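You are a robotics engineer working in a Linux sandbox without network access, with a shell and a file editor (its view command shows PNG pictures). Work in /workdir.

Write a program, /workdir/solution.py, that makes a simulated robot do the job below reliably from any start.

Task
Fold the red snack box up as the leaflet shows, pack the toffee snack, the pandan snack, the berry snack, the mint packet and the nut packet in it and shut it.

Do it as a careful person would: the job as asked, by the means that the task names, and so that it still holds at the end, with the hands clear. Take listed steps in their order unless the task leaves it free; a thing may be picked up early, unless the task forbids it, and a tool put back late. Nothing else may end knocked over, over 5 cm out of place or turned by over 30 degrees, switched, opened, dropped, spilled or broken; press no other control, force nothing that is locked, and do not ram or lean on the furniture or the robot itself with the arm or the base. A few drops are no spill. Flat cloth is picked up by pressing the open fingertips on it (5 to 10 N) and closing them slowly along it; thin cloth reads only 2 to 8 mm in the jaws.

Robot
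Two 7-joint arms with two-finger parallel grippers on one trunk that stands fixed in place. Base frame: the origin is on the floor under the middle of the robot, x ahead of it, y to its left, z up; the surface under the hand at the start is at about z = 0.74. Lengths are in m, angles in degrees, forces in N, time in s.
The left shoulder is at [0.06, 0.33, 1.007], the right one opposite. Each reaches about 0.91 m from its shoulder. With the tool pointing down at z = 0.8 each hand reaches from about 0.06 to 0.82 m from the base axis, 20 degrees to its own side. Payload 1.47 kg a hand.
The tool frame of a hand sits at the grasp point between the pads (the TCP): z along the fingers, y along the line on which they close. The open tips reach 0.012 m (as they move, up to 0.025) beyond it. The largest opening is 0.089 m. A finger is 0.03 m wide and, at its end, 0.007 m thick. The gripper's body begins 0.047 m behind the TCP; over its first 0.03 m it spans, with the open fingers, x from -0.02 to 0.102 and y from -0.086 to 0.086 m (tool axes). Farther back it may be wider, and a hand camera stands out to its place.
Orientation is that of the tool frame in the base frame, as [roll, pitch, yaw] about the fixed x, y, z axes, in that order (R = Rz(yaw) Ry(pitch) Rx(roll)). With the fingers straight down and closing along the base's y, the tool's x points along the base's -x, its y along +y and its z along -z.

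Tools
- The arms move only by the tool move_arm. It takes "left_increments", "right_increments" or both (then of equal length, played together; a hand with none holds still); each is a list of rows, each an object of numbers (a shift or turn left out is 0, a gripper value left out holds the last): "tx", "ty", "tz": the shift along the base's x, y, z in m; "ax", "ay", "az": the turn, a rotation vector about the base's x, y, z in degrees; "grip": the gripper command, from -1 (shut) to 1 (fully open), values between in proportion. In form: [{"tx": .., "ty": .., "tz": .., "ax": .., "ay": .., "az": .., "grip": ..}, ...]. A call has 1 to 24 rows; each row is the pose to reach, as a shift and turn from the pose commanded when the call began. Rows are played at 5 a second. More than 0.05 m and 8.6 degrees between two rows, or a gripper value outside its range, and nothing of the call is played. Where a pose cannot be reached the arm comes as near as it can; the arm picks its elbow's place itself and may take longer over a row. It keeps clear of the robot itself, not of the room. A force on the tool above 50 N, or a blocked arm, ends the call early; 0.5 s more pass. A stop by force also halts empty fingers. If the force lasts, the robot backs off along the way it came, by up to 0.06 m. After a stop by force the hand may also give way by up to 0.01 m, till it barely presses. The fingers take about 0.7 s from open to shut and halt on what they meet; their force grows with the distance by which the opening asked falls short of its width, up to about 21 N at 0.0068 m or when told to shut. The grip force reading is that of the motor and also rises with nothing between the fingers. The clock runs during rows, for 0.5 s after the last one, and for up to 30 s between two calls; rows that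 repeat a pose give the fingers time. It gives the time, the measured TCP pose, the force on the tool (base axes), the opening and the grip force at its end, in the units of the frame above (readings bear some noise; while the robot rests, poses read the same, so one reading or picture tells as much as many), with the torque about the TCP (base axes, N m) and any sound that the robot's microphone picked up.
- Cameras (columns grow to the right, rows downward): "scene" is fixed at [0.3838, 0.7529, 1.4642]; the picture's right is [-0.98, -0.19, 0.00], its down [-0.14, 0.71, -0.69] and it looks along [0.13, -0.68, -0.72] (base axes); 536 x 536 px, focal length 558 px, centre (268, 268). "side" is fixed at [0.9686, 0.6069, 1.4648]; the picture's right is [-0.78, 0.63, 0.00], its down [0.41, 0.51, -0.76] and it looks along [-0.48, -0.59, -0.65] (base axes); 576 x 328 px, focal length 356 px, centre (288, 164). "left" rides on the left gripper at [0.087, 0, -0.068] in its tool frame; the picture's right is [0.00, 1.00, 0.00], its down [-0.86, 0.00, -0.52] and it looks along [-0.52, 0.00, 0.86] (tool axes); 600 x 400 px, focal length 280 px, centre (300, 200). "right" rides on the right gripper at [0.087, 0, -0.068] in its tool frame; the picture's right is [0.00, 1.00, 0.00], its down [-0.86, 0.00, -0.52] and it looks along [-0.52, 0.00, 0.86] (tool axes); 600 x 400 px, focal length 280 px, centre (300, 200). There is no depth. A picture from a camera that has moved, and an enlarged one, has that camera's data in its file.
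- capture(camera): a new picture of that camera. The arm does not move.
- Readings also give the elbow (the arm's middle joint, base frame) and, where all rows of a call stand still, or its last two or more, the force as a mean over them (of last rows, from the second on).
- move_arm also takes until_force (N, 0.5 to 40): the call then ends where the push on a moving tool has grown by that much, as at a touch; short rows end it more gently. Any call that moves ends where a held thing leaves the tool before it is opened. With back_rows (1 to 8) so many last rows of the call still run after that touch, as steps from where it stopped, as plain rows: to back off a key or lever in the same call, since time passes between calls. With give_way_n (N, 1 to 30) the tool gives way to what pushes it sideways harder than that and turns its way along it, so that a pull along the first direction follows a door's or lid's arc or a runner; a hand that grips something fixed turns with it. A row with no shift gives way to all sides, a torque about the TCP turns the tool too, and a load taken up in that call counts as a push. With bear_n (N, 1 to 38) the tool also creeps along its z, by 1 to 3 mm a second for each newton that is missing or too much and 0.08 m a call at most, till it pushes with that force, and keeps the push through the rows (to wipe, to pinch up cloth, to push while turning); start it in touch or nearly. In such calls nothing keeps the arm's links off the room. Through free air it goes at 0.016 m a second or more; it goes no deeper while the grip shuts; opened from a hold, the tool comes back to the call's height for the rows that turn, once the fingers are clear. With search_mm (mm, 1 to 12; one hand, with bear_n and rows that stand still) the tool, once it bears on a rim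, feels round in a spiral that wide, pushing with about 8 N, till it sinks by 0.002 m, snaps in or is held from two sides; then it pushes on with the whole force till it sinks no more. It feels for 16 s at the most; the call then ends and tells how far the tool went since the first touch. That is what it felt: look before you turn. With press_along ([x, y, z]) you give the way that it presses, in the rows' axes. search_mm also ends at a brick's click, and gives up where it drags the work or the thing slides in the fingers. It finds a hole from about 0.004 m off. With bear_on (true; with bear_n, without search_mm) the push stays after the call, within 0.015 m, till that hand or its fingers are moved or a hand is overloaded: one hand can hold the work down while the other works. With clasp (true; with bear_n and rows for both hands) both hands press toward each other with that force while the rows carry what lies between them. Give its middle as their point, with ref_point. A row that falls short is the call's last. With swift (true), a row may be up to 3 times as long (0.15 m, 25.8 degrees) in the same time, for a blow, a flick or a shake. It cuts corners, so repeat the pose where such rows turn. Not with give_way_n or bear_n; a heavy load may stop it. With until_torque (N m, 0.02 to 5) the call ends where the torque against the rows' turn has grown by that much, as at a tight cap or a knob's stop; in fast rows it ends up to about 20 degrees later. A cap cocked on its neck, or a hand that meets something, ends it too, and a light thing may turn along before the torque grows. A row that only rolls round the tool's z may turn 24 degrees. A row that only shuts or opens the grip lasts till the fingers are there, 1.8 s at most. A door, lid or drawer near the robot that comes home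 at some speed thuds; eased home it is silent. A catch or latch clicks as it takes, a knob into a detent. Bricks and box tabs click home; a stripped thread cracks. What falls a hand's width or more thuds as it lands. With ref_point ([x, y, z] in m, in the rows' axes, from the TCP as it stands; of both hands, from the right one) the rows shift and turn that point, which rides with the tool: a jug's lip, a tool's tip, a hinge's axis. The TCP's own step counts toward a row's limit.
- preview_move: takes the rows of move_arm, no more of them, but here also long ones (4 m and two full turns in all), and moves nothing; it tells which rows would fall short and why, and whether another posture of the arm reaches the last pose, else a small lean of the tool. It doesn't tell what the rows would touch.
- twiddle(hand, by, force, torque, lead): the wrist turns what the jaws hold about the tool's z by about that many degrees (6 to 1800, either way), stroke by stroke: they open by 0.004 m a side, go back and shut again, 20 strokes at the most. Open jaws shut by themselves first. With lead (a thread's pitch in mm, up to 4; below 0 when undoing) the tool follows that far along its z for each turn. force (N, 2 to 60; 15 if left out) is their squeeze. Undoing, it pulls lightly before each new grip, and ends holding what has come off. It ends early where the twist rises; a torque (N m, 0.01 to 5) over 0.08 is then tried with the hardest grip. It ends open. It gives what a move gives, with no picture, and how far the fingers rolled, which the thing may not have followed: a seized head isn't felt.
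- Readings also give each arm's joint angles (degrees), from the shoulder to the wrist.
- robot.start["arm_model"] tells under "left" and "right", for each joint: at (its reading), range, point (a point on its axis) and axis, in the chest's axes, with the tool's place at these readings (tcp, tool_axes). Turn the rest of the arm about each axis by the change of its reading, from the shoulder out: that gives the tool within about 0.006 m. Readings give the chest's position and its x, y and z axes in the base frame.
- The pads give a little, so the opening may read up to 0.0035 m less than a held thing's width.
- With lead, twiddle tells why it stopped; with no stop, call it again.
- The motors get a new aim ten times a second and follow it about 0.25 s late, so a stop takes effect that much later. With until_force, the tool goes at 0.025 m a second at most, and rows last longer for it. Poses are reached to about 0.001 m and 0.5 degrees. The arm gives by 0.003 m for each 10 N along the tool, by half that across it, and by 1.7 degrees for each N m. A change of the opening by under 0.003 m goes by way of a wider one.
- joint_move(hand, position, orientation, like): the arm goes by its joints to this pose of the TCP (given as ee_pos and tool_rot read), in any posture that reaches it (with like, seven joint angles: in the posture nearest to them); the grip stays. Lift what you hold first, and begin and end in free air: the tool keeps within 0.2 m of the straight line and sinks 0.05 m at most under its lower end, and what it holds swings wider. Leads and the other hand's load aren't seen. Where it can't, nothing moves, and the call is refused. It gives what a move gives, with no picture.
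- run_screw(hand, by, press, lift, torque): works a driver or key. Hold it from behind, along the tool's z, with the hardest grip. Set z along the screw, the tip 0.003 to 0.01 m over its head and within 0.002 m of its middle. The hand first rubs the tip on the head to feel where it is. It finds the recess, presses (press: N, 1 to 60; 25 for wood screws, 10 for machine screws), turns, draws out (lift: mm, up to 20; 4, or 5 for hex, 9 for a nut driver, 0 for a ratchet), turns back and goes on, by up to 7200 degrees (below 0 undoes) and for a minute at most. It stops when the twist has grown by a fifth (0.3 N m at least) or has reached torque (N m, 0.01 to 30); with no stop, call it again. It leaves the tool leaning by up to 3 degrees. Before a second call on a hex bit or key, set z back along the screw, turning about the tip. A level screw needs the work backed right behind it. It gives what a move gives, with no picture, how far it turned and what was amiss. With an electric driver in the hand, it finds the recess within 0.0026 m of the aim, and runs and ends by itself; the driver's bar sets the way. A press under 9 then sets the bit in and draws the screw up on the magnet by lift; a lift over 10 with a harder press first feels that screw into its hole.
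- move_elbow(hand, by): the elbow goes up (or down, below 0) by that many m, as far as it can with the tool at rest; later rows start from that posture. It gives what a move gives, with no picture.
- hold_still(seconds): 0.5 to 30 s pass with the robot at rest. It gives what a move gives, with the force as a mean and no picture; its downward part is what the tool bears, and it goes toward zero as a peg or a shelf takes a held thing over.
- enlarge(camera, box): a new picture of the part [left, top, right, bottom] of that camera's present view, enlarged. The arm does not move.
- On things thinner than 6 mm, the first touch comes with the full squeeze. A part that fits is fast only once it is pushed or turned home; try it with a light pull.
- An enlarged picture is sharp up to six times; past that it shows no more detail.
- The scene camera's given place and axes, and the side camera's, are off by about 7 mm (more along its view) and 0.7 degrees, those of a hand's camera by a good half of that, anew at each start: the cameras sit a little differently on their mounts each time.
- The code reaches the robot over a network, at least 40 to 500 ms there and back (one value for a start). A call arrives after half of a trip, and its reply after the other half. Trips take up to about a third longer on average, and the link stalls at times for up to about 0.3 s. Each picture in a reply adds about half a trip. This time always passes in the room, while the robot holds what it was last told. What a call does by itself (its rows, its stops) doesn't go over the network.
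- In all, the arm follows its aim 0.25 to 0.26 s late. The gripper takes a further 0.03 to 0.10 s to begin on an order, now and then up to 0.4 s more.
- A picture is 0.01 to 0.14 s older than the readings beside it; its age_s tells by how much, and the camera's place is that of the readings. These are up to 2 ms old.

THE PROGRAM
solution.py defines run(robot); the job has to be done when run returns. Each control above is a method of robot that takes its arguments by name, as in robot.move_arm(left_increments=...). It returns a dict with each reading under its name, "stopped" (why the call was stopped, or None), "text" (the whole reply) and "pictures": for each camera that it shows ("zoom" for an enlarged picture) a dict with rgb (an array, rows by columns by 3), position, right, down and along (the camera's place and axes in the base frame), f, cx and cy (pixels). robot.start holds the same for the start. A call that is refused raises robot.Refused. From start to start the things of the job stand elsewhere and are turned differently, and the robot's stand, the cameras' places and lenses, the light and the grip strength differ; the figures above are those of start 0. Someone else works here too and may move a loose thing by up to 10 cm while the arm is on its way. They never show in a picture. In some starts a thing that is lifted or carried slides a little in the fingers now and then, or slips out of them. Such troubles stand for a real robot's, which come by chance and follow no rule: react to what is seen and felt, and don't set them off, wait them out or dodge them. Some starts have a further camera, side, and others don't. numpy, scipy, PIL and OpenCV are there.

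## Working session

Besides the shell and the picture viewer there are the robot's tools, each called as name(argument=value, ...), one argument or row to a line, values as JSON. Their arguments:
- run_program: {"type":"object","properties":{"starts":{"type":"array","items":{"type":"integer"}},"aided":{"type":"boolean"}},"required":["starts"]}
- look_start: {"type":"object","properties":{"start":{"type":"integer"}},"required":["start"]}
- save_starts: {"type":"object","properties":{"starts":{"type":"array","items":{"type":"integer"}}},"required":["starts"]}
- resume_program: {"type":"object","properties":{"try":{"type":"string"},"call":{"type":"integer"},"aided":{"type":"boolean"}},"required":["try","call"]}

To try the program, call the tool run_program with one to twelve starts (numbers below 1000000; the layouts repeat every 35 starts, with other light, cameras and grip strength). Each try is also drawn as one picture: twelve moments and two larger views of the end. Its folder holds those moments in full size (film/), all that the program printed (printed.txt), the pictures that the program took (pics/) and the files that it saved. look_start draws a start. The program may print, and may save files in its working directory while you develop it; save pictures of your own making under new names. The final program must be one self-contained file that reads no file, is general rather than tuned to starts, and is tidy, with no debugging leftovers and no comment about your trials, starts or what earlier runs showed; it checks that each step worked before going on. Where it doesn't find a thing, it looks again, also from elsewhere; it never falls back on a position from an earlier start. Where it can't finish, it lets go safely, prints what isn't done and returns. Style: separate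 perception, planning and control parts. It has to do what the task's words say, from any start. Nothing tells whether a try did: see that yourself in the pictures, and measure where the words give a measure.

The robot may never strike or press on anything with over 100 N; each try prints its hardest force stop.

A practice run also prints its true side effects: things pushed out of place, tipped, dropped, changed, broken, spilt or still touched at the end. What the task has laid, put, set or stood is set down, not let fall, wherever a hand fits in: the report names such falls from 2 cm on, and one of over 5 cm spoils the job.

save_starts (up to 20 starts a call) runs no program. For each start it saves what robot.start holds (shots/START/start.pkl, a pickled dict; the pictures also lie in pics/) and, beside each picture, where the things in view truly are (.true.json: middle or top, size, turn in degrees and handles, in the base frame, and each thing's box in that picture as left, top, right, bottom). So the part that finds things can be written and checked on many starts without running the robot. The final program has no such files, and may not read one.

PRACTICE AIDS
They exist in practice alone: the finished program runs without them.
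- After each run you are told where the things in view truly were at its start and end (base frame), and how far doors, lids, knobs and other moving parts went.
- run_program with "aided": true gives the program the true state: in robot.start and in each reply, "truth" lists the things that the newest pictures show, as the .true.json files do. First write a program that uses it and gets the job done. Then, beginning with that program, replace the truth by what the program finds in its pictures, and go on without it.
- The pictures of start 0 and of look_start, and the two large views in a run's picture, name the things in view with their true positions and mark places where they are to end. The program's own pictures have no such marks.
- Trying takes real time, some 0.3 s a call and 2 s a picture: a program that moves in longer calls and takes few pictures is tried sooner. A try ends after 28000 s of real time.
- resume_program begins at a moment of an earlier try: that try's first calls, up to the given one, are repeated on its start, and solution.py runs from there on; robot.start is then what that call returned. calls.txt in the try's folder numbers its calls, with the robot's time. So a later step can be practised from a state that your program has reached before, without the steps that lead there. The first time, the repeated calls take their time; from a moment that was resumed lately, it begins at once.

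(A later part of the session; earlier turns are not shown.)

```bash
cd /workdir && cat src/a_common.py && cat src/d_control.py
```

```text
"""Fold the red snack box as the leaflet shows, pack the five snacks and shut it.

Parts: geometry (the box, the hands), perception (pictures to poses), planning
(poses to paths), control (paths to robot calls) and the job that ties them together.
Lengths are in metres, angles in degrees and forces in newtons.
"""
import math
import re
from dataclasses import dataclass, field, replace
from functools import partial

import cv2
import numpy as np
from scipy import linalg, ndimage
from scipy.spatial.transform import Rotation

# ----------------------------------------------------------------------------
# Geometry
# ----------------------------------------------------------------------------

MM = 0.001
UP = np.array([0.0, 0.0, 1.0])
HANDS = ("left", "right")
SIDE = {"left": 1, "right": -1}
SHOULDER = {"left": np.array([0.06, 0.33, 1.007]), "right": np.array([0.06, -0.33, 1.007])}
TABLE = 0.74
WRIST_BEHIND_TCP = 0.247
FULL_OPENING = 0.089
FINGER_HALF_WIDTH = 0.015
CARD = 0.003


class Setback(Exception):
    """A step did not turn out as it should, and may be tried again."""


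class Hopeless(Exception):
    """The job cannot be finished."""


def other(hand):
    return "right" if hand == "left" else "left"


def vec(*values):
    return np.array(values, float)


def unit(v):
    v = np.asarray(v, float)
    return v / np.linalg.norm(v)


def sin(angle):
    return math.sin(math.radians(angle))


def cos(angle):
    return math.cos(math.radians(angle))


def wrap(angle, period=360.0):
    return (angle + period / 2) % period - period / 2


def azimuth(v):
    return math.degrees(math.atan2(v[1], v[0]))


def level(angle):
    """The level unit vector with this azimuth."""
    return vec(cos(angle), sin(angle), 0)


def rotation(rotvec):
    return Rotation.from_rotvec(np.asarray(rotvec, float), degrees=True).as_matrix()


def hull(points):
    """The convex outline of points as seen from above, anticlockwise."""
    return cv2.convexHull(np.float32(points)[:, :2].copy())[:, 0].astype(float)


def tip_length(opening):
    """How far the fingertips reach beyond the TCP; they swing on parallel links."""
    return math.sqrt(0.055 ** 2 - (opening / 2 - 0.009) ** 2) - 0.030


TIP = vec(0, 0, tip_length(0))
FRONT_CORNER = TIP + vec(FINGER_HALF_WIDTH, 0, 0)  # on the camera's side
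BACK_CORNER = TIP - vec(FINGER_HALF_WIDTH, 0, 0)


@dataclass(frozen=True)
class Pose:
    """A hand's pose: its TCP, the azimuth of its camera's side, and how its back leans.

    The lean is a level vector whose length is the angle from the vertical.
    """
    position: np.ndarray
    heading: float
    lean: np.ndarray = field(default_factory=lambda: np.zeros(3))

    @classmethod
    def at(cls, point, heading, lean=(0, 0, 0), part=TIP):
        """The pose that brings a part of the hand (tool axes) to a point."""
        pose = cls(np.zeros(3), heading, np.asarray(lean, float))
        return replace(pose, position=point - pose.axes @ part)

    @classmethod
    def from_reading(cls, position, roll_pitch_yaw):
        axes = Rotation.from_euler("xyz", roll_pitch_yaw, degrees=True).as_matrix()
        back = -axes[:, 2]
        lean = level(azimuth(back)) * math.degrees(math.acos(min(1.0, back[2])))
        upright = rotation(np.cross(lean, UP)) @ axes
        return cls(np.array(position, float), azimuth(upright[:, 0]), lean)

    @property
    def axes(self):
        return rotation(np.cross(UP, self.lean)) @ rotation(UP * self.heading) @ np.diag([1.0, -1.0, -1.0])

    @property
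    def wrist(self):
        return self.point(vec(0, 0, -WRIST_BEHIND_TCP))

    def point(self, part=TIP):
        return self.position + self.axes @ part

    def shifted(self, shift):
        return replace(self, position=self.position + shift)

    def raised_to(self, height):
        """The same pose, with the fingertips at least at this height."""
        return self.shifted(UP * max(0.0, height - self.point()[2]))

    def towards(self, other, share):
        return Pose(self.position + (other.position - self.position) * share,
                    self.heading + (other.heading - self.heading) * share,
                    self.lean + (other.lean - self.lean) * share)


def mirrored(outline):
    return [(-x, y) for x, y in outline]


def symmetric(half):
    return half + mirrored(half[::-1])


@dataclass(frozen=True)
class Panel:
    """A panel of the flat blank, in mm: its outline, a point on its crease and the way out from it."""
    parent: str
    crease: tuple
    out: tuple
    outline: list

    @property
    def length(self):
        return max(np.dot(np.subtract(p, self.crease), self.out) for p in self.outline) * MM


def blank_panels():
    """The blank's panels, each after its parent. x runs away from the robot, y towards the lid."""
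    side = [(91.5, -78.3), (144.5, -78.3), (144.5, 78.3), (91.5, 78.3)]
    ear = [(94.5, 78.3), (143, 78.3), (143, 119), (132.5, 139), (94.5, 139)]
    wing = [(87, 141), (103.5, 147.6), (114.2, 159.2), (125, 177), (132, 191), (132, 264.6), (87, 282)]
    panels = {
        "base": Panel(None, (0, 0), (0, 1), symmetric([(91.5, -81.5), (91.5, 81.5)])),
        "front wall": Panel("base", (0, -81.5), (0, -1), symmetric([(91.5, -134.5), (91.5, -81.5)])),
        "wall top": Panel("front wall", (0, -134.5), (0, -1), symmetric([(89, -141.4), (89, -134.5)])),
        "inner wall": Panel("wall top", (0, -141.4), (0, -1), symmetric([(86, -193.3), (89, -141.4)])),
        "back wall": Panel("base", (0, 81.5), (0, 1), symmetric([(91.5, 81.5), (91.5, 134.6)])),
        "lid": Panel("back wall", (0, 134.6), (0, 1), symmetric([(88, 134.6), (88, 287.5)])),
        "flap": Panel("lid", (0, 287.5), (0, 1), symmetric([(82, 287.5), (71, 333)])),
    }
    for name, s in (("near", -1), ("far", 1)):
        panels[f"{name} side"] = Panel("base", (91.5 * s, 0), (s, 0), [(x * s, y) for x, y in side])
        panels[f"{name} wing"] = Panel("lid", (87 * s, 225), (s, 0), [(x * s, y) for x, y in wing])
        for end, e in (("front", -1), ("back", 1)):
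            panels[f"{name} {end} ear"] = Panel(f"{name} side", (118 * s, 78.3 * e), (0, e),
                                                [(x * s, y * e) for x, y in ear])
    return panels


PANELS = blank_panels()


@dataclass(frozen=True)
class Box:
    """The box: the middle of its base on the table, its turn, and how far each crease is folded.

    Its x axis points away from the robot and its y axis to the lid, which lies on the
    robot's left (lid_side 1) or right (lid_side -1). A tipped box rests on its back wall
    and lid, with the tray in the air; its middle is then counted as if it lay flat.
    """
    centre: np.ndarray
    yaw: float
    lid_side: int
    folds: dict = field(default_factory=lambda: dict.fromkeys(PANELS, 0.0))
    tipped: bool = False

    def way(self, x, y, z=0.0):
        return level(self.yaw) * x + level(self.yaw + 90) * (y * self.lid_side) + UP * z

    def place(self, x, y, z=0.0):
        """The point with these box coordinates, given in mm."""
        return self.centre + self.way(x, y, z) * MM

    def coordinates(self, point):
        """The box coordinates of a point, in mm."""
        return np.array([(point - self.centre) @ self.way(*axis) for axis in np.eye(3)]) / MM

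    def heading(self, x, y):
        return azimuth(self.way(x, y))

    def folded(self, folds):
        return replace(self, folds={**self.folds, **folds})

    @property
    def lid_hand(self):
        return "left" if self.lid_side > 0 else "right"

    @property
    def front_hand(self):
        return "right" if self.lid_side > 0 else "left"


@dataclass(frozen=True)
class Snack:
    """A snack: its size (along its axis, between the jaws, up), the middle of its underside and its axis' azimuth."""
    name: str
    size: tuple
    centre: np.ndarray = None
    yaw: float = 0.0


def footprint(snack, size=None):
    length, width = size or snack.size[:2]
    along, across = level(snack.yaw) * length / 2, level(snack.yaw + 90) * width / 2
    return np.array([snack.centre + a * along + b * across for a, b in ((1, 1), (1, -1), (-1, -1), (-1, 1))])


SNACKS = (
    Snack("toffee snack", (0.100, 0.038, 0.018)),
    Snack("pandan snack", (0.100, 0.038, 0.018)),
    Snack("berry snack", (0.100, 0.038, 0.018)),
    Snack("mint packet", (0.040, 0.055, 0.018)),
    Snack("nut packet", (0.040, 0.055, 0.020)),
)
# ----------------------------------------------------------------------------
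# Control
# ----------------------------------------------------------------------------

ROWS_PER_CALL = 24
FREE_STEP = 0.045
SINKING_STEP = 0.02
TURN_STEP = 8.0
STIFFNESS = 1600.0  # of an arm, in N/m


class Arms:
    """Plays paths of poses on the two arms and keeps their latest readings."""

    def __init__(self, robot):
        self.robot = robot
        self.reading = robot.start
        self.aim = {}
        self.pressing = {}
        self.carrying = False
        self.clicks = 0
        for hand in HANDS:
            self.sync(hand)

    def pose(self, hand):
        return Pose.from_reading(self.reading[f"{hand}_ee_pos"], self.reading[f"{hand}_tool_rot"])

    def force(self, hand):
        return np.array(self.reading[f"{hand}_wrist_force"])

    def opening(self, hand):
        return self.reading[f"{hand}_grip_width"]

    def sync(self, hand):
        """Take the measured pose as the aim, counting the heading as the wrist has wound it."""
        pose = self.pose(hand)
        wound = azimuth(pose.wrist - SHOULDER[hand]) + SIDE[hand] * self.reading[f"{hand}_joint angles"][6]
        self.aim[hand] = replace(pose, heading=wound + wrap(pose.heading - wound))

    def play(self, paths, step=FREE_STEP, **options):
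        """Play paths of equal length together; a point is a pose or a pair of pose and opening.

        Gives the reason for an early stop, or None.
        """
        rows = self._interpolate(paths, step)
        for _ in range(30):
            if not any(rows.values()):
                return None
            batch = {hand: path[:ROWS_PER_CALL] for hand, path in rows.items()}
            increments = {f"{hand}_increments": [self._row(self.aim[hand], *point) for point in path]
                          for hand, path in batch.items()}
            self._call(self.robot.move_arm, **increments, **options)
            stopped = self.reading["stopped"]
            short = re.search(r"out of reach.*?row (\d+)", self.reading["text"])
            if not stopped and not short:
                self.aim.update({hand: path[-1][0] for hand, path in batch.items()})
                rows = {hand: path[ROWS_PER_CALL:] for hand, path in rows.items()}
                continue
            for hand in HANDS:
                if hand in paths or stopped and hand in self.pressing:
                    self.sync(hand)
            if stopped:
                row = re.search(r"row (\d+)", stopped)
                if not row or not self._recover(stopped, paths):
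                    return stopped
                played = int(row.group(1)) - 1
            else:
                played = int(short.group(1))
                if played >= len(next(iter(rows.values()))):
                    return "the end of the path is out of reach"
            rows = self._interpolate({hand: path[played:] for hand, path in rows.items()}, step)
        return "the path is stopped again and again"

    def _recover(self, stopped, moving):
        """Tell whether a move can go on after a stop, and put a pressing hand back that has given way."""
        # Fingers that come off the card are taken for a lost hold.
        if "held thing left" in stopped:
            return not self.carrying
        for hand, pose in self.pressing.items():
            if hand not in moving and f"({hand} hand)" in stopped and "other arm" not in stopped:
                self.pressing[hand] = pose.shifted(UP * 0.002)
                return not self.play({hand: [self.pressing[hand]]}, 0.004)
        return False

    def move(self, paths, step=FREE_STEP, **options):
        """Play paths that must not be stopped."""
        stopped = self.play(paths, step, **options)
        if stopped:
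            raise Setback(f"a move was stopped: {stopped}")

    def move_by_turns(self, hand, path, count):
        """Play a path a few poses at a time; in the pauses the arm catches up and the card settles."""
        for first in range(0, len(path), count):
            self.move({hand: path[first:first + count]})

    def glide(self, paths, step=FREE_STEP, within=0.004):
        """Play paths that end in free air, and make sure that their ends are reached."""
        self.move(paths, step)
        for _ in range(3):
            goals = {hand: self.aim[hand] for hand in paths if self._off_aim(hand, within)}
            if not goals or max(map(self._miss, goals)) > 0.03:
                break
            for hand in goals:
                self.sync(hand)
            self.move({hand: [goal] for hand, goal in goals.items()}, step)
        for hand in paths:
            if self._miss(hand) > within + 0.004:
                raise Setback(f"the {hand} hand does not reach its place")

    def travel(self, goals, height, opening=None, within=0.004):
        """Go up to a height, across and down to the goals."""
        self.glide({hand: [eased(hand, self.aim[hand].raised_to(height)),
                           (eased(hand, goal.raised_to(height)), opening), goal]
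                    for hand, goal in goals.items()}, within=within)

    def regroup(self, goals, height, openings):
        """Take both hands to new goals; they turn only while they are well apart."""
        self.raise_elbows()
        routes = routes_apart(self.aim, goals, height)
        self.glide({hand: [route[0], *((pose, openings.get(hand)) for pose in route[1:-1])]
                    for hand, route in routes.items()}, within=0.01)
        self.raise_elbows()
        self.glide({hand: route[-1:] for hand, route in routes.items()})

    def raise_elbows(self):
        """Bring elbows that have wandered sideways back up, where the arms keep clear of each other."""
        for hand in HANDS:
            sideways = level(azimuth(self.aim[hand].wrist - SHOULDER[hand]) + 90)
            offset = abs((self.reading[f"{hand}_elbow"] - SHOULDER[hand]) @ sideways)
            if offset > 0.06 and self.aim[hand].point()[2] > TABLE + 0.07:
                aim = self.aim[hand]
                self._call(self.robot.move_elbow, hand=hand, by=0.3)
                self.sync(hand)
                self.glide({hand: [aim]})

    def stay(self, hand, rows, opening=None, **options):
        return self.play({hand: [(self.aim[hand], opening)] * rows}, **options)

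    def wait(self, seconds):
        self._call(self.robot.hold_still, seconds=seconds)

    def press(self, hand, force):
        """Bear down on what lies just below the fingertips, by way of the arm's give."""
        # A pressing arm gives outwards, so the way leads a little towards the shoulder.
        way = 0.3 * level(azimuth(SHOULDER[hand] - self.aim[hand].position)) - UP
        depth = 0.5 * force / STIFFNESS
        self.move({hand: [self.aim[hand].shifted(way * (depth + 0.003))]}, 0.004)
        borne = self.force(hand)[2]
        if borne < 0.2 * force:
            raise Setback(f"the {hand} hand finds nothing to press on")
        self.move({hand: [self.aim[hand].shifted(way * depth * min(2.0, force / borne - 1))]}, 0.004)
        self.pressing[hand] = self.aim[hand]

    def unpress(self, hand, rise=0.03):
        """Take the push off and lift the hand."""
        self.pressing.pop(hand, None)
        self.move({hand: [self.pose(hand), self.pose(hand).shifted(UP * rise)]}, 0.01)
        self.sync(hand)

    def withdraw(self, height):
        """Lift both hands straight off whatever they touch."""
        self.pressing.clear()
        for hand in HANDS:
            self.sync(hand)
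        for rise, step in ((0.02, 0.005), (height - TABLE, 0.02)):
            goals = {hand: aim.raised_to(min(height, aim.point()[2] + rise)) for hand, aim in self.aim.items()}
            self.play({hand: [eased(hand, goal)] for hand, goal in goals.items()}, step)

    def _call(self, control, **arguments):
        try:
            self.reading = control(**arguments)
        except self.robot.Refused as refusal:
            raise Setback(f"a call was refused: {refusal}") from refusal
        self.clicks += str(self.reading.get("heard")).count("click")

    def _miss(self, hand):
        return np.linalg.norm(self.pose(hand).position - self.aim[hand].position)

    def _off_aim(self, hand, within):
        return self._miss(hand) > within or np.linalg.norm(self._turn(self.pose(hand), self.aim[hand])) > 1.0

    def _interpolate(self, paths, step):
        rows = {hand: [] for hand in paths}
        last = {hand: self.aim[hand] for hand in paths}
        for points in zip(*paths.values()):
            legs, count = {}, 1
            for hand, point in zip(paths, points):
                pose, opening = point if isinstance(point, tuple) else (point, None)
                pose = self._unwound(hand, pose, last[hand])
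                turn = abs(pose.heading - last[hand].heading) + np.linalg.norm(pose.lean - last[hand].lean)
                distance = np.linalg.norm(pose.position - last[hand].position)
                sinking = last[hand].position[2] - pose.position[2]
                count = max(count, math.ceil(max(distance / step, sinking / SINKING_STEP, turn / TURN_STEP) - 1e-6))
                legs[hand] = pose, opening
            for hand, (pose, opening) in legs.items():
                rows[hand] += [(last[hand].towards(pose, (i + 1) / count), opening) for i in range(count)]
                last[hand] = pose
        return rows

    @staticmethod
    def _unwound(hand, pose, before):
        """Count the heading so that the camera never swings past the shoulder, where the wrist's range ends."""
        if abs(wrap(pose.heading - before.heading)) < 1e-6:
            return replace(pose, heading=before.heading)
        outward = azimuth(pose.wrist - SHOULDER[hand])
        return replace(pose, heading=outward + wrap(pose.heading - outward))

    @staticmethod
    def _turn(start, end):
        return Rotation.from_matrix(end.axes @ start.axes.T).as_rotvec(degrees=True)

    def _row(self, start, pose, opening):
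        values = [*(pose.position - start.position), *self._turn(start, pose)]
        row = dict(zip(("tx", "ty", "tz", "ax", "ay", "az"), map(float, values)))
        if opening is not None:
            row["grip"] = float(np.clip(2 * opening / FULL_OPENING - 1, -1, 1))
        return row
```

```bash
cd /workdir && cat src/b_perception.py
```

```text
# ----------------------------------------------------------------------------
# Perception
# ----------------------------------------------------------------------------

# Hues are log(red / green) and log(green / blue), less those of the table's wood.
HUES = {
    "table": (-0.04, -0.06), "grey": (-0.29, -0.39), "card": (0.64, -0.26), "brown": (0.45, 0.08),
    "toffee snack": (0.17, 0.32), "pandan snack": (-0.47, 0.37), "berry snack": (0.44, -0.62),
    "mint packet": (-0.62, -0.32), "nut packet": (0.03, 0.54),
}
LABELS = [*HUES, "print", "dark", "unseen"]
LOOKS_ALIKE = {"toffee snack": "nut packet", "nut packet": "toffee snack"}

# How far a camera may sit off its given place: a shift along and a turn about its own axes.
MOUNT_ERRORS = {"left": (0.004, 0.004, 0.005, 0.4, 0.4, 0.4), "right": (0.004, 0.004, 0.005, 0.4, 0.4, 0.4),
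                "scene": (0.007, 0.007, 0.012, 0.7, 0.7, 0.7)}
CAMERAS = tuple(MOUNT_ERRORS)


def hues(rgb):
    logs = np.log(rgb + 6)
    return logs[..., :2] - logs[..., 1:]


def wood_hue(picture):
    """The table's hue as a camera renders it."""
    hue = hues(cv2.blur(picture["rgb"].astype(np.float32), (5, 5)))[::3, ::3]
    wooden = np.all(np.abs(hue - (0.28, 0.40)) < 0.22, axis=-1)
    return np.median(hue[wooden], axis=0) if wooden.mean() > 0.02 else vec(0.28, 0.40)


def label_pixels(rgb, wood):
    """For each pixel, the index in LABELS of what it shows."""
    smooth = cv2.GaussianBlur(rgb, (0, 0), 0.8)
    hue = hues(smooth) - np.float32(wood)
    labels = np.argmin([(hue[..., 0] - u) ** 2 + (hue[..., 1] - v) ** 2 for u, v in HUES.values()], axis=0)
    brightness, green = smooth.max(axis=-1), np.log(smooth[..., 1] + 6)
    labels[(brightness < 20) | (labels == LABELS.index("grey")) & (brightness < 60)] = LABELS.index("dark")
    # Print and glare may have the wood's hue, but the wood is smooth and comes in large patches.
    wooden = labels == LABELS.index("table")
    smooth_wood = wooden & (cv2.morphologyEx(green, cv2.MORPH_GRADIENT, np.ones((3, 3), np.uint8)) < 0.2)
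    _, patches, sizes, _ = cv2.connectedComponentsWithStats(smooth_wood.astype(np.uint8), connectivity=4)
    labels[wooden & ~(smooth_wood & (sizes[patches, cv2.CC_STAT_AREA] > 2500))] = LABELS.index("print")
    return labels.astype(np.uint8)


def worth(labels, values, rest=0.0):
    """Labels turned into numbers; unseen places count for nothing."""
    return np.float32([values.get(label, 0.0 if label == "unseen" else rest) for label in LABELS])[labels]


class View:
    """A picture, what its pixels show and where its camera stands."""

    def __init__(self, camera, picture, wood, offset):
        rgb = picture["rgb"].astype(np.float32)
        self.camera = camera
        self.labels = label_pixels(rgb, wood)
        self.redness = cv2.GaussianBlur(rgb[..., 0] - math.exp(wood[0] + 0.2) * rgb[..., 1], (0, 0), 0.7)
        self.shades = np.log(cv2.GaussianBlur(rgb, (0, 0), 1.0) + 6)
        self.focal = picture["f"]
        self.middle = vec(picture["cx"], picture["cy"]) - 0.5
        self.given = np.array(picture["position"]), np.column_stack([picture[k] for k in ("right", "down", "along")])
        self.mount(offset)

    def mount(self, offset):
        position, axes = self.given
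        self.position, self.axes = position + axes @ offset[:3], axes @ rotation(offset[3:])

    def local(self, points):
        return (points - self.position) @ self.axes

    def project(self, points):
        local = self.local(points)
        return self.middle + self.focal * local[..., :2] / np.maximum(local[..., 2:], 0.01)

    def rays(self, pixels):
        """The ways through pixels, scaled to one metre of depth."""
        return np.column_stack([(pixels - self.middle) / self.focal, np.ones(len(pixels))]) @ self.axes.T

    def labels_at(self, pixels):
        column, row = np.moveaxis(np.rint(pixels).astype(int), -1, 0)
        height, width = self.labels.shape
        inside = (column >= 0) & (column < width) & (row >= 0) & (row < height)
        return np.where(inside, self.labels[row.clip(0, height - 1), column.clip(0, width - 1)], LABELS.index("unseen"))

    def contrast(self, outline):
        """How sharply the colour changes across an outline in pixels, up to 1."""
        sides = np.roll(outline, -1, axis=0) - outline
        lengths = np.linalg.norm(sides, axis=1)
        points = outline + np.linspace(0.1, 0.9, 9)[:, None, None] * sides
        across = 1.5 * sides[:, ::-1] * (1, -1) / lengths[:, None]
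        inner, outer = (cv2.remap(self.shades, np.float32(points + way), None, cv2.INTER_LINEAR,
                                  borderMode=cv2.BORDER_REPLICATE) for way in (-across, across))
        return np.average((np.linalg.norm(inner - outer, axis=-1) / 0.4).clip(max=1).mean(axis=0), weights=lengths)

    def sees(self, points):
        return self.labels_at(self.project(points))

    def silhouette(self, outlines):
        """A mask of the pixels that convex outlines cover."""
        mask = np.zeros(self.labels.shape, np.uint8)
        for outline in outlines:
            cv2.fillConvexPoly(mask, np.rint(self.project(outline) * 8).astype(np.int32), 1, shift=3)
        return mask


def grid(*ranges):
    return np.stack(np.meshgrid(*ranges, indexing="ij"), axis=-1)


# -- the box --

class CardModel:
    """The panels as thin convex sheets, with points along their rims."""

    SPACING = 0.008

    def __init__(self):
        self.names = list(PANELS)
        self.parents = [self.names.index(panel.parent or "base") for panel in PANELS.values()]
        self.creases = np.array([(*panel.crease, 0) for panel in PANELS.values()]) * MM
        self.hinges = np.cross([(*panel.out, 0) for panel in PANELS.values()], UP)
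        self.outlines = [hull(np.array(panel.outline) * MM) for panel in PANELS.values()]
        self.bounds = np.zeros((len(PANELS), max(map(len, self.outlines)), 3))
        rim = []
        for index, outline in enumerate(self.outlines):
            for side, (start, end) in enumerate(zip(outline, np.roll(outline, -1, axis=0))):
                out = unit((end - start)[::-1] * (1, -1))
                self.bounds[index, side] = *out, -out @ start
                count = round(np.linalg.norm(end - start) / self.SPACING)
                rim += [(index, *(start + (end - start) * (i + 0.5) / count), *out) for i in range(count)]
        rim = np.array(rim)
        self.owner, self.rim, self.out = rim[:, 0].astype(int), rim[:, 1:3], rim[:, 3:]
        self.cut = ~self.within((self.rim + self.out * MM)[None]).any(axis=0)

    def within(self, points):
        """For each sheet, whether points in its plane lie on it."""
        return (points @ self.bounds[:, :, :2].transpose(0, 2, 1) + self.bounds[:, None, :, 2]).max(axis=-1) <= 0

    def family(self, names):
        """The indices of these panels and of all that hang on them."""
        members = [self.names.index(name) for name in names]
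        for index, parent in enumerate(self.parents):
            members += [index] * (parent in members)
        return members

    def frames(self, box):
        """For each sheet, the matrix that takes the flat blank's mid-plane to its place."""
        turns = rotation(self.hinges * [[box.folds[name]] for name in self.names])
        frames = np.tile(np.eye(4), (len(turns), 1, 1))
        frames[:, :3, :3], frames[:, :3, 3] = turns, self.creases - np.einsum("nij,nj->ni", turns, self.creases)
        root = np.eye(4)
        root[:3] = np.column_stack([box.way(1, 0), box.way(0, 1), UP, box.centre + UP * CARD / 2])
        frames[0] = root @ np.linalg.inv(frames[self.names.index("back wall")]) if box.tipped else root
        for index in range(1, len(frames)):
            frames[index] = frames[self.parents[index]] @ frames[index]
        return frames[:, :3]

    def corners(self, box):
        return [outline @ frame[:, :2].T + frame[:, 3] for outline, frame in zip(self.outlines, self.frames(box))]

    def whole_rim(self, box):
        return self.rim_points(self.frames(box), slice(None), np.zeros(len(self.rim)))

    def rim_points(self, frames, chosen, height, beyond=0.0):
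        flat = self.rim[chosen] + beyond
        return np.einsum("nij,nj->ni", frames[self.owner[chosen]], np.column_stack([flat, height, np.ones(len(flat))]))

    def depths(self, frames, view, pixels):
        """The depth at which the ray through each pixel first meets a sheet."""
        origins = np.einsum("ni,nij->nj", view.position - frames[:, :, 3], frames[:, :, :3])[:, None]
        rays = view.rays(pixels) @ frames[:, :, :3]
        depths = -origins[..., 2] / np.where(np.abs(rays[..., 2]) < 1e-9, 1e-9, rays[..., 2])
        met = self.within(origins[..., :2] + depths[..., None] * rays[..., :2]) & (depths > 0)
        return np.where(met, depths, np.inf).min(axis=0)

    def visible_rim(self, frames, view, panels):
        """The rim points where red should end in a view: against the room, or at the card's pale cut edge.

        Gives their indices, their heights over the mid-plane, their pixels and the way out of the red.
        """
        chosen = np.flatnonzero(np.isin(self.owner, panels))
        facing = np.sign(np.einsum("ni,ni->n", view.position - frames[:, :, 3], frames[:, :, 2]))
        height = facing[self.owner[chosen]] * CARD / 2
        out = self.out[chosen] * MM
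        points = self.rim_points(frames, chosen, height)
        pixels, depth = view.project(points), view.local(points)[:, 2]
        along, outward, behind = (view.project(self.rim_points(frames, chosen, *where)) - pixels for where in
                                  ((height, out[:, ::-1] * (1, -1)), (height, out), (-height, 0.0)))
        normals = along[:, ::-1] * (1, -1) / (np.linalg.norm(along, axis=1, keepdims=True) + 1e-9)
        normals *= np.sign(np.sum(normals * outward, axis=1, keepdims=True))
        inner, outer = (self.depths(frames, view, pixels + reach * normals) for reach in (-2, 4))
        pale = self.cut[chosen] & (np.sum(behind * normals, axis=1) > 1.5) & (outer > depth + 0.012)
        shown = (depth > 0.03) & (inner > depth - 0.008) & np.isfinite(inner) & (np.isinf(outer) | pale)
        return chosen[shown], height[shown], pixels[shown], normals[shown]


MODEL = CardModel()


def card_edges(view, pixels, normals, reach):
    """How far along each normal the red ends, within a reach in pixels; NaN where it does not."""
    ways = np.arange(-math.ceil(reach) - 3, math.ceil(reach) + 4)
    lines = pixels[:, None] + ways[:, None] * normals[:, None]
    labels = view.labels_at(lines)
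    redness = ndimage.map_coordinates(view.redness, [lines[..., 1], lines[..., 0]], order=1, mode="nearest")
    fall = redness[:, 1:-3] - redness[:, 3:-1]
    red = labels == LABELS.index("card")
    open_ground = ~red & (labels < LABELS.index("dark"))
    ends = red[:, :-6] & red[:, 1:-5] & (open_ground[:, 4:-2] | open_ground[:, 5:-1])
    ends &= (fall[:, 1:-1] >= fall[:, :-2]) & (fall[:, 1:-1] > fall[:, 2:]) & (fall[:, 1:-1] > 5)
    best = np.argmin(np.where(ends, np.abs(ways[3:-3]), np.inf), axis=1)
    rows = np.arange(len(best))
    before, peak, after = (fall[rows, best + i] for i in range(3))
    refined = ways[3:-3][best] + (before - after) / np.minimum(2 * (before - 2 * peak + after), -1e-6)
    return np.where(ends[rows, best], refined, np.nan)


def adjusted(box, change, free):
    """The box shifted, turned and with the free creases bent by a vector of changes."""
    bent = {name: box.folds[name] + angle for name, angle in zip(free, change[3:])}
    return replace(box.folded(bent), centre=box.centre + vec(*change[:2], 0), yaw=box.yaw + change[2])


def edge_equations(box, free, view, reach):
    """The misses of the model's edges in a view, in units of their noise, and how box and mount change them."""
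    frames = MODEL.frames(box)
    chosen, height, pixels, normals = MODEL.visible_rim(frames, view, range(len(PANELS)))
    points = MODEL.rim_points(frames, chosen, height)
    local = view.local(points)
    scale = view.focal / local[:, 2]
    misses = card_edges(view, pixels, normals, np.clip(reach * np.median(scale) if len(scale) else 0, 2, 30))
    noise = np.hypot(0.7, max(0.0007, reach / 6) * scale)
    slopes = np.column_stack([normals, -np.sum(normals * local[:, :2], axis=1) / local[:, 2]]) * (scale / noise)[:, None]
    nudges = np.diag([1e-4, 1e-4] + [0.05] * (1 + len(free)))
    by_box = [np.sum((MODEL.rim_points(MODEL.frames(adjusted(box, nudge, free)), chosen, height) - points)
                     @ view.axes * slopes, axis=1) / nudge.sum() for nudge in nudges]
    by_mount = np.column_stack([-slopes, np.radians(np.cross(slopes, local))])
    found = np.isfinite(misses)
    return (misses / noise)[found], np.column_stack(by_box)[found], by_mount[found]


@dataclass(frozen=True)
class Mounts:
    """What is known of the cameras' offsets on their mounts: the best guess and its inverse covariance."""
    offsets: np.ndarray = field(default_factory=lambda: np.zeros(6 * len(CAMERAS)))
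    certainty: np.ndarray = field(default_factory=lambda: np.diag(np.concatenate(list(MOUNT_ERRORS.values())) ** -2.0))

    @staticmethod
    def part(camera):
        return slice(6 * CAMERAS.index(camera), 6 * CAMERAS.index(camera) + 6)


@dataclass(frozen=True)
class Fit:
    """A fitted box, and how many points of its rim are seen and missing."""
    box: Box
    mounts: Mounts
    seen: int
    missing: int

    @property
    def share(self):
        return self.seen / max(1, self.seen + self.missing)


def fit_box(box, free, views, mounts):
    """Fit the box's place, its free creases and the cameras' offsets to the edges in some views."""
    count = 3 + len(free)
    prior = linalg.block_diag(np.diag(vec(0.01, 0.01, 4, *[5] * len(free)) ** -2), mounts.certainty)
    change = np.zeros(len(prior))
    for reach in (0.02, 0.014, 0.009, 0.005, 0.003, 0.003):
        normal, pull = prior.copy(), -prior @ change
        for view in views:
            part = mounts.part(view.camera)
            view.mount((mounts.offsets + change[count:])[part])
            misses, by_box, by_mount = edge_equations(adjusted(box, change, free), free, view, reach)
            slopes = np.zeros((len(misses), len(prior)))
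            slopes[:, :count], slopes[:, count:][:, part] = by_box, by_mount
            weighted = slopes.T * 0.25 / (1 + (misses / 1.5) ** 2)
            normal += weighted @ slopes
            pull += weighted @ misses
        change += np.linalg.solve(normal, pull)
    learnt = Mounts(mounts.offsets + change[count:], np.linalg.inv(np.linalg.inv(normal)[count:, count:]))
    for view in views:
        view.mount(learnt.offsets[mounts.part(view.camera)])
    return adjusted(box, change, free), learnt


def rim_support(box, views, panels):
    """How many of the rim points that should show are seen, and how many are missing."""
    frames, seen, missing = MODEL.frames(box), 0, 0
    for view in views:
        _, _, pixels, normals = MODEL.visible_rim(frames, view, panels)
        found = np.isfinite(card_edges(view, pixels, normals, 2))
        hidden = worth(view.labels_at(pixels + 3 * normals), dict.fromkeys(("table", "grey", "card", "brown", "print"), 1.0)) == 0
        seen, missing = seen + found.sum(), missing + (~found & ~hidden).sum()
    return seen, missing


def card_evidence(labels):
    return worth(labels, {"card": 1.0, "dark": 0.0}, -1.0)


def likeliest(boxes, views, moved):
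    """Of boxes that differ in some panels, the one whose outline and cut edges the views bear out best."""
    evidence = [card_evidence(view.labels) for view in views]
    panels = MODEL.family(moved)

    def score(box):
        corners = MODEL.corners(box)
        seen, missing = rim_support(box, views, panels)
        covered = sum(cv2.mean(each * view.silhouette(corners))[0] * each.size for each, view in zip(evidence, views))
        return covered + 30 * (seen - 0.5 * missing)

    return max(boxes, key=score)


def search_box(boxes, views, span, step):
    """Of boxes shifted on a grid, the one that puts the most of its surface on red."""
    shifts = grid(*[np.arange(-span, span + step / 2, step)] * 2, [0]).reshape(-1, 1, 3)
    chosen = np.arange(0, len(MODEL.rim), 5)
    best, best_score = None, -np.inf
    for box in boxes:
        points = MODEL.rim_points(MODEL.frames(box), chosen, np.zeros(len(chosen)), -MODEL.out[chosen] * step / 2)
        scores = sum(card_evidence(view.sees(points + shifts)).sum(axis=1) for view in views)
        if scores.max() > best_score:
            best, best_score = replace(box, centre=box.centre + shifts[scores.argmax(), 0]), scores.max()
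    return best


def middle_of_red(views):
    """The place on the table round which the views agree on the most red."""
    places = grid(np.arange(0.2, 1.0, 0.01), np.arange(-0.6, 0.6, 0.01), [TABLE])[:, :, 0]
    red = ndimage.gaussian_filter(sum(card_evidence(view.sees(places)) for view in views).clip(0), 9)
    return places[np.unravel_index(red.argmax(), red.shape)]


# -- the table and the snacks --

def table_edge(views):
    """How far ahead the table begins."""
    ahead = np.arange(0.15, 0.75, 0.002)
    places = grid(ahead, np.arange(-0.45, 0.45, 0.01), [TABLE])[:, :, 0]
    wood = sum(worth(view.sees(places), {"table": 1.0, "grey": -1.0}) for view in views).sum(axis=1)
    return ahead[ndimage.gaussian_filter1d(wood, 3, order=1).argmax()]


def snack_body(snack):
    """Points whose hull is the snack's shape; a bar's wrapper tapers to its sealed ends."""
    length, width, height = snack.size
    face = (length - 0.03, width - 0.008) if length > 2 * width else (length, width)
    return np.vstack([footprint(snack, face), footprint(snack) + UP * height / 2, footprint(snack, face) + UP * height])


def snack_spots(snack, view, middle, span):
    """The places near a middle at which a view shows the most of a snack's colour."""
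    offsets = np.arange(-span, span, 0.005)
    places = grid(offsets, offsets, [snack.size[2] / 2])[:, :, 0] + middle
    own = worth(view.sees(places), {snack.name: 1.0})
    density = ndimage.gaussian_filter(own, 3)
    for _ in range(2):
        peak = np.unravel_index(density.argmax(), density.shape)
        if density[peak] < 0.1:
            return
        near = np.linalg.norm(places - places[peak], axis=-1) < 0.06
        yield np.average(places[near], axis=0, weights=own[near] + 1e-9) - UP * snack.size[2] / 2
        density[near] = 0


def fit_snack(snack, view):
    """Lay a snack's outline over its colour near its given place. Gives the snack and how well it fits, up to about 1."""
    values = {**dict.fromkeys(HUES, -1.0), **dict.fromkeys((each.name for each in SNACKS), -0.2),
              "grey": 0.2, "print": 0.3, LOOKS_ALIKE.get(snack.name): 0.5, snack.name: 1.0}
    pixels = view.project(footprint(snack, (0.18, 0.18)))
    corner = np.floor(pixels.min(axis=0)).clip(-100)
    size = (pixels.max(axis=0) - corner).clip(1, 800).astype(int)
    labels = view.labels_at(grid(np.arange(size[0]), np.arange(size[1])).transpose(1, 0, 2) + corner)
    evidence = worth(labels, values)

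    def outline(each):
        return hull(view.project(snack_body(each)))

    def cover(pixels):
        return cv2.fillConvexPoly(np.zeros(labels.shape, np.uint8), np.rint((pixels - corner) * 16).astype(np.int32), 1, shift=4)

    def score(each):
        pixels = outline(each)
        return cv2.mean(evidence, cover(pixels))[0] + 0.4 * view.contrast(pixels)

    def climb(each, strides):
        for stride in strides:
            for way in (level(each.yaw), level(each.yaw + 90)):
                each = max((replace(each, centre=each.centre + way * i * stride * MM) for i in (0, -1, 1)), key=score)
            each = max((replace(each, yaw=each.yaw + i * stride) for i in (0, -1, 1)), key=score)
        return each

    rough = sorted((climb(replace(snack, yaw=yaw), (8, 4)) for yaw in range(0, 180, 30)), key=score)
    snack = max((climb(each, (6, 3, 3, 2, 1, 1)) for each in rough[-2:]), key=score)
    inside = cover(outline(snack)) > 0
    around = (cover(outline(replace(snack, size=np.add(snack.size, (0.04, 0.04, 0))))) > 0) & ~inside
    if not inside.any():
        return snack, 0.0
    spill = np.mean(evidence[around] > 0.4)
    return snack, evidence[inside].mean() - 1.4 * spill + view.contrast(outline(snack)) - 0.75


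class Eyes:
    """Takes pictures and finds the things of the job in the latest ones."""

    def __init__(self, robot):
        self.robot = robot
        self.mounts = Mounts()
        self.wood = {camera: wood_hue(robot.start["pictures"][camera]) for camera in CAMERAS}
        self.views = [self._view(camera, robot.start) for camera in CAMERAS]
        self.table_views = []

    def _view(self, camera, reply):
        return View(camera, reply["pictures"][camera], self.wood[camera], self.mounts.offsets[Mounts.part(camera)])

    def look(self, *cameras):
        self.views = [self._view(camera, self.robot.capture(camera=camera)) for camera in cameras]

    @property
    def near_views(self):
        """The hands' views, which no arm hides."""
        return [view for view in self.views if view.camera in HANDS]

    def find_blank(self):
        """Search the whole table for the flat blank."""
        middle = middle_of_red(self.views)
        guesses = [search_box([Box(middle - level(yaw + 90) * side * 0.06, yaw, side) for yaw in range(-90, 90, 6)],
                              self.views, 0.06, 0.012) for side in (1, -1)]
        return self.find_box(guesses, learn=True)

    def find_box(self, guesses, moved=(), least=0.5, learn=False):
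        """Find the box near one of some guesses, with the moved creases measured afresh.

        Gives None if too small a share of its rim is seen. With learn, the fit also improves the cameras' offsets.
        """
        fits = [self._fit(guess, moved) for guess in guesses]
        if max(fit.share for fit in fits) < least + 0.2:
            turned = ([replace(guess, yaw=guess.yaw + turn) for turn in range(-36, 37, 6)] for guess in guesses)
            fits += [self._fit(search_box(boxes, self.views, 0.15, 0.015), moved) for boxes in turned]
        best = max(fits, key=lambda fit: fit.seen - fit.missing)
        found = best.share > least and best.seen > 40 * least
        if found and learn:
            self.mounts = best.mounts
        for view in self.views + self.table_views:
            view.mount(self.mounts.offsets[Mounts.part(view.camera)])
        return best.box if found else None

    def _fit(self, box, moved):
        for _ in range(2):
            for name in moved:
                angles = range(-45 if name.endswith(" ear") else 0, 121, 5)
                box = likeliest([box.folded({name: angle}) for angle in angles], self.near_views, [name])
            start = box
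            box, mounts = fit_box(box, moved, self.views, self.mounts)
            if np.linalg.norm(box.centre - start.centre) < 0.004:
                break
        return Fit(box, mounts, *rim_support(box, self.near_views, range(len(PANELS))))

    def find_edge(self):
        return table_edge(self.near_views)

    def find_snacks(self, snacks, least, span, views=None):
        """Find snacks round their given places, and at their given heights; those that fit badly are left out."""
        fits = [fit_snack(replace(snack, centre=spot), view) for snack in snacks for view in views or self.views
                for spot in snack_spots(snack, view, snack.centre, span)]
        found = {}
        for snack, quality in sorted(fits, key=lambda fit: -fit[1]):
            twin = found.get(LOOKS_ALIKE.get(snack.name))
            if quality > least and not (twin and np.linalg.norm(twin.centre - snack.centre) < 0.04):
                found.setdefault(snack.name, snack)
        return found

    def find_snack(self, snack, span=0.15):
        """Find a snack near its given place, in the view of a hand just above it."""
        twins = [replace(each, centre=snack.centre) for each in SNACKS if each.name == LOOKS_ALIKE.get(snack.name)]
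        return self.find_snacks([snack, *twins], 0.2, span, self.near_views).get(snack.name)

    def remember_table(self):
        self.table_views += self.near_views

    def is_bare(self, points):
        """Whether all of some points were seen to be table, or card that has been slid off since."""
        values = {"table": 1.0, "card": 1.0, "print": 0.0, "dark": 0.0}
        return bool(np.all(sum(worth(view.sees(points), values, -1.0) for view in self.table_views) > 0))
```

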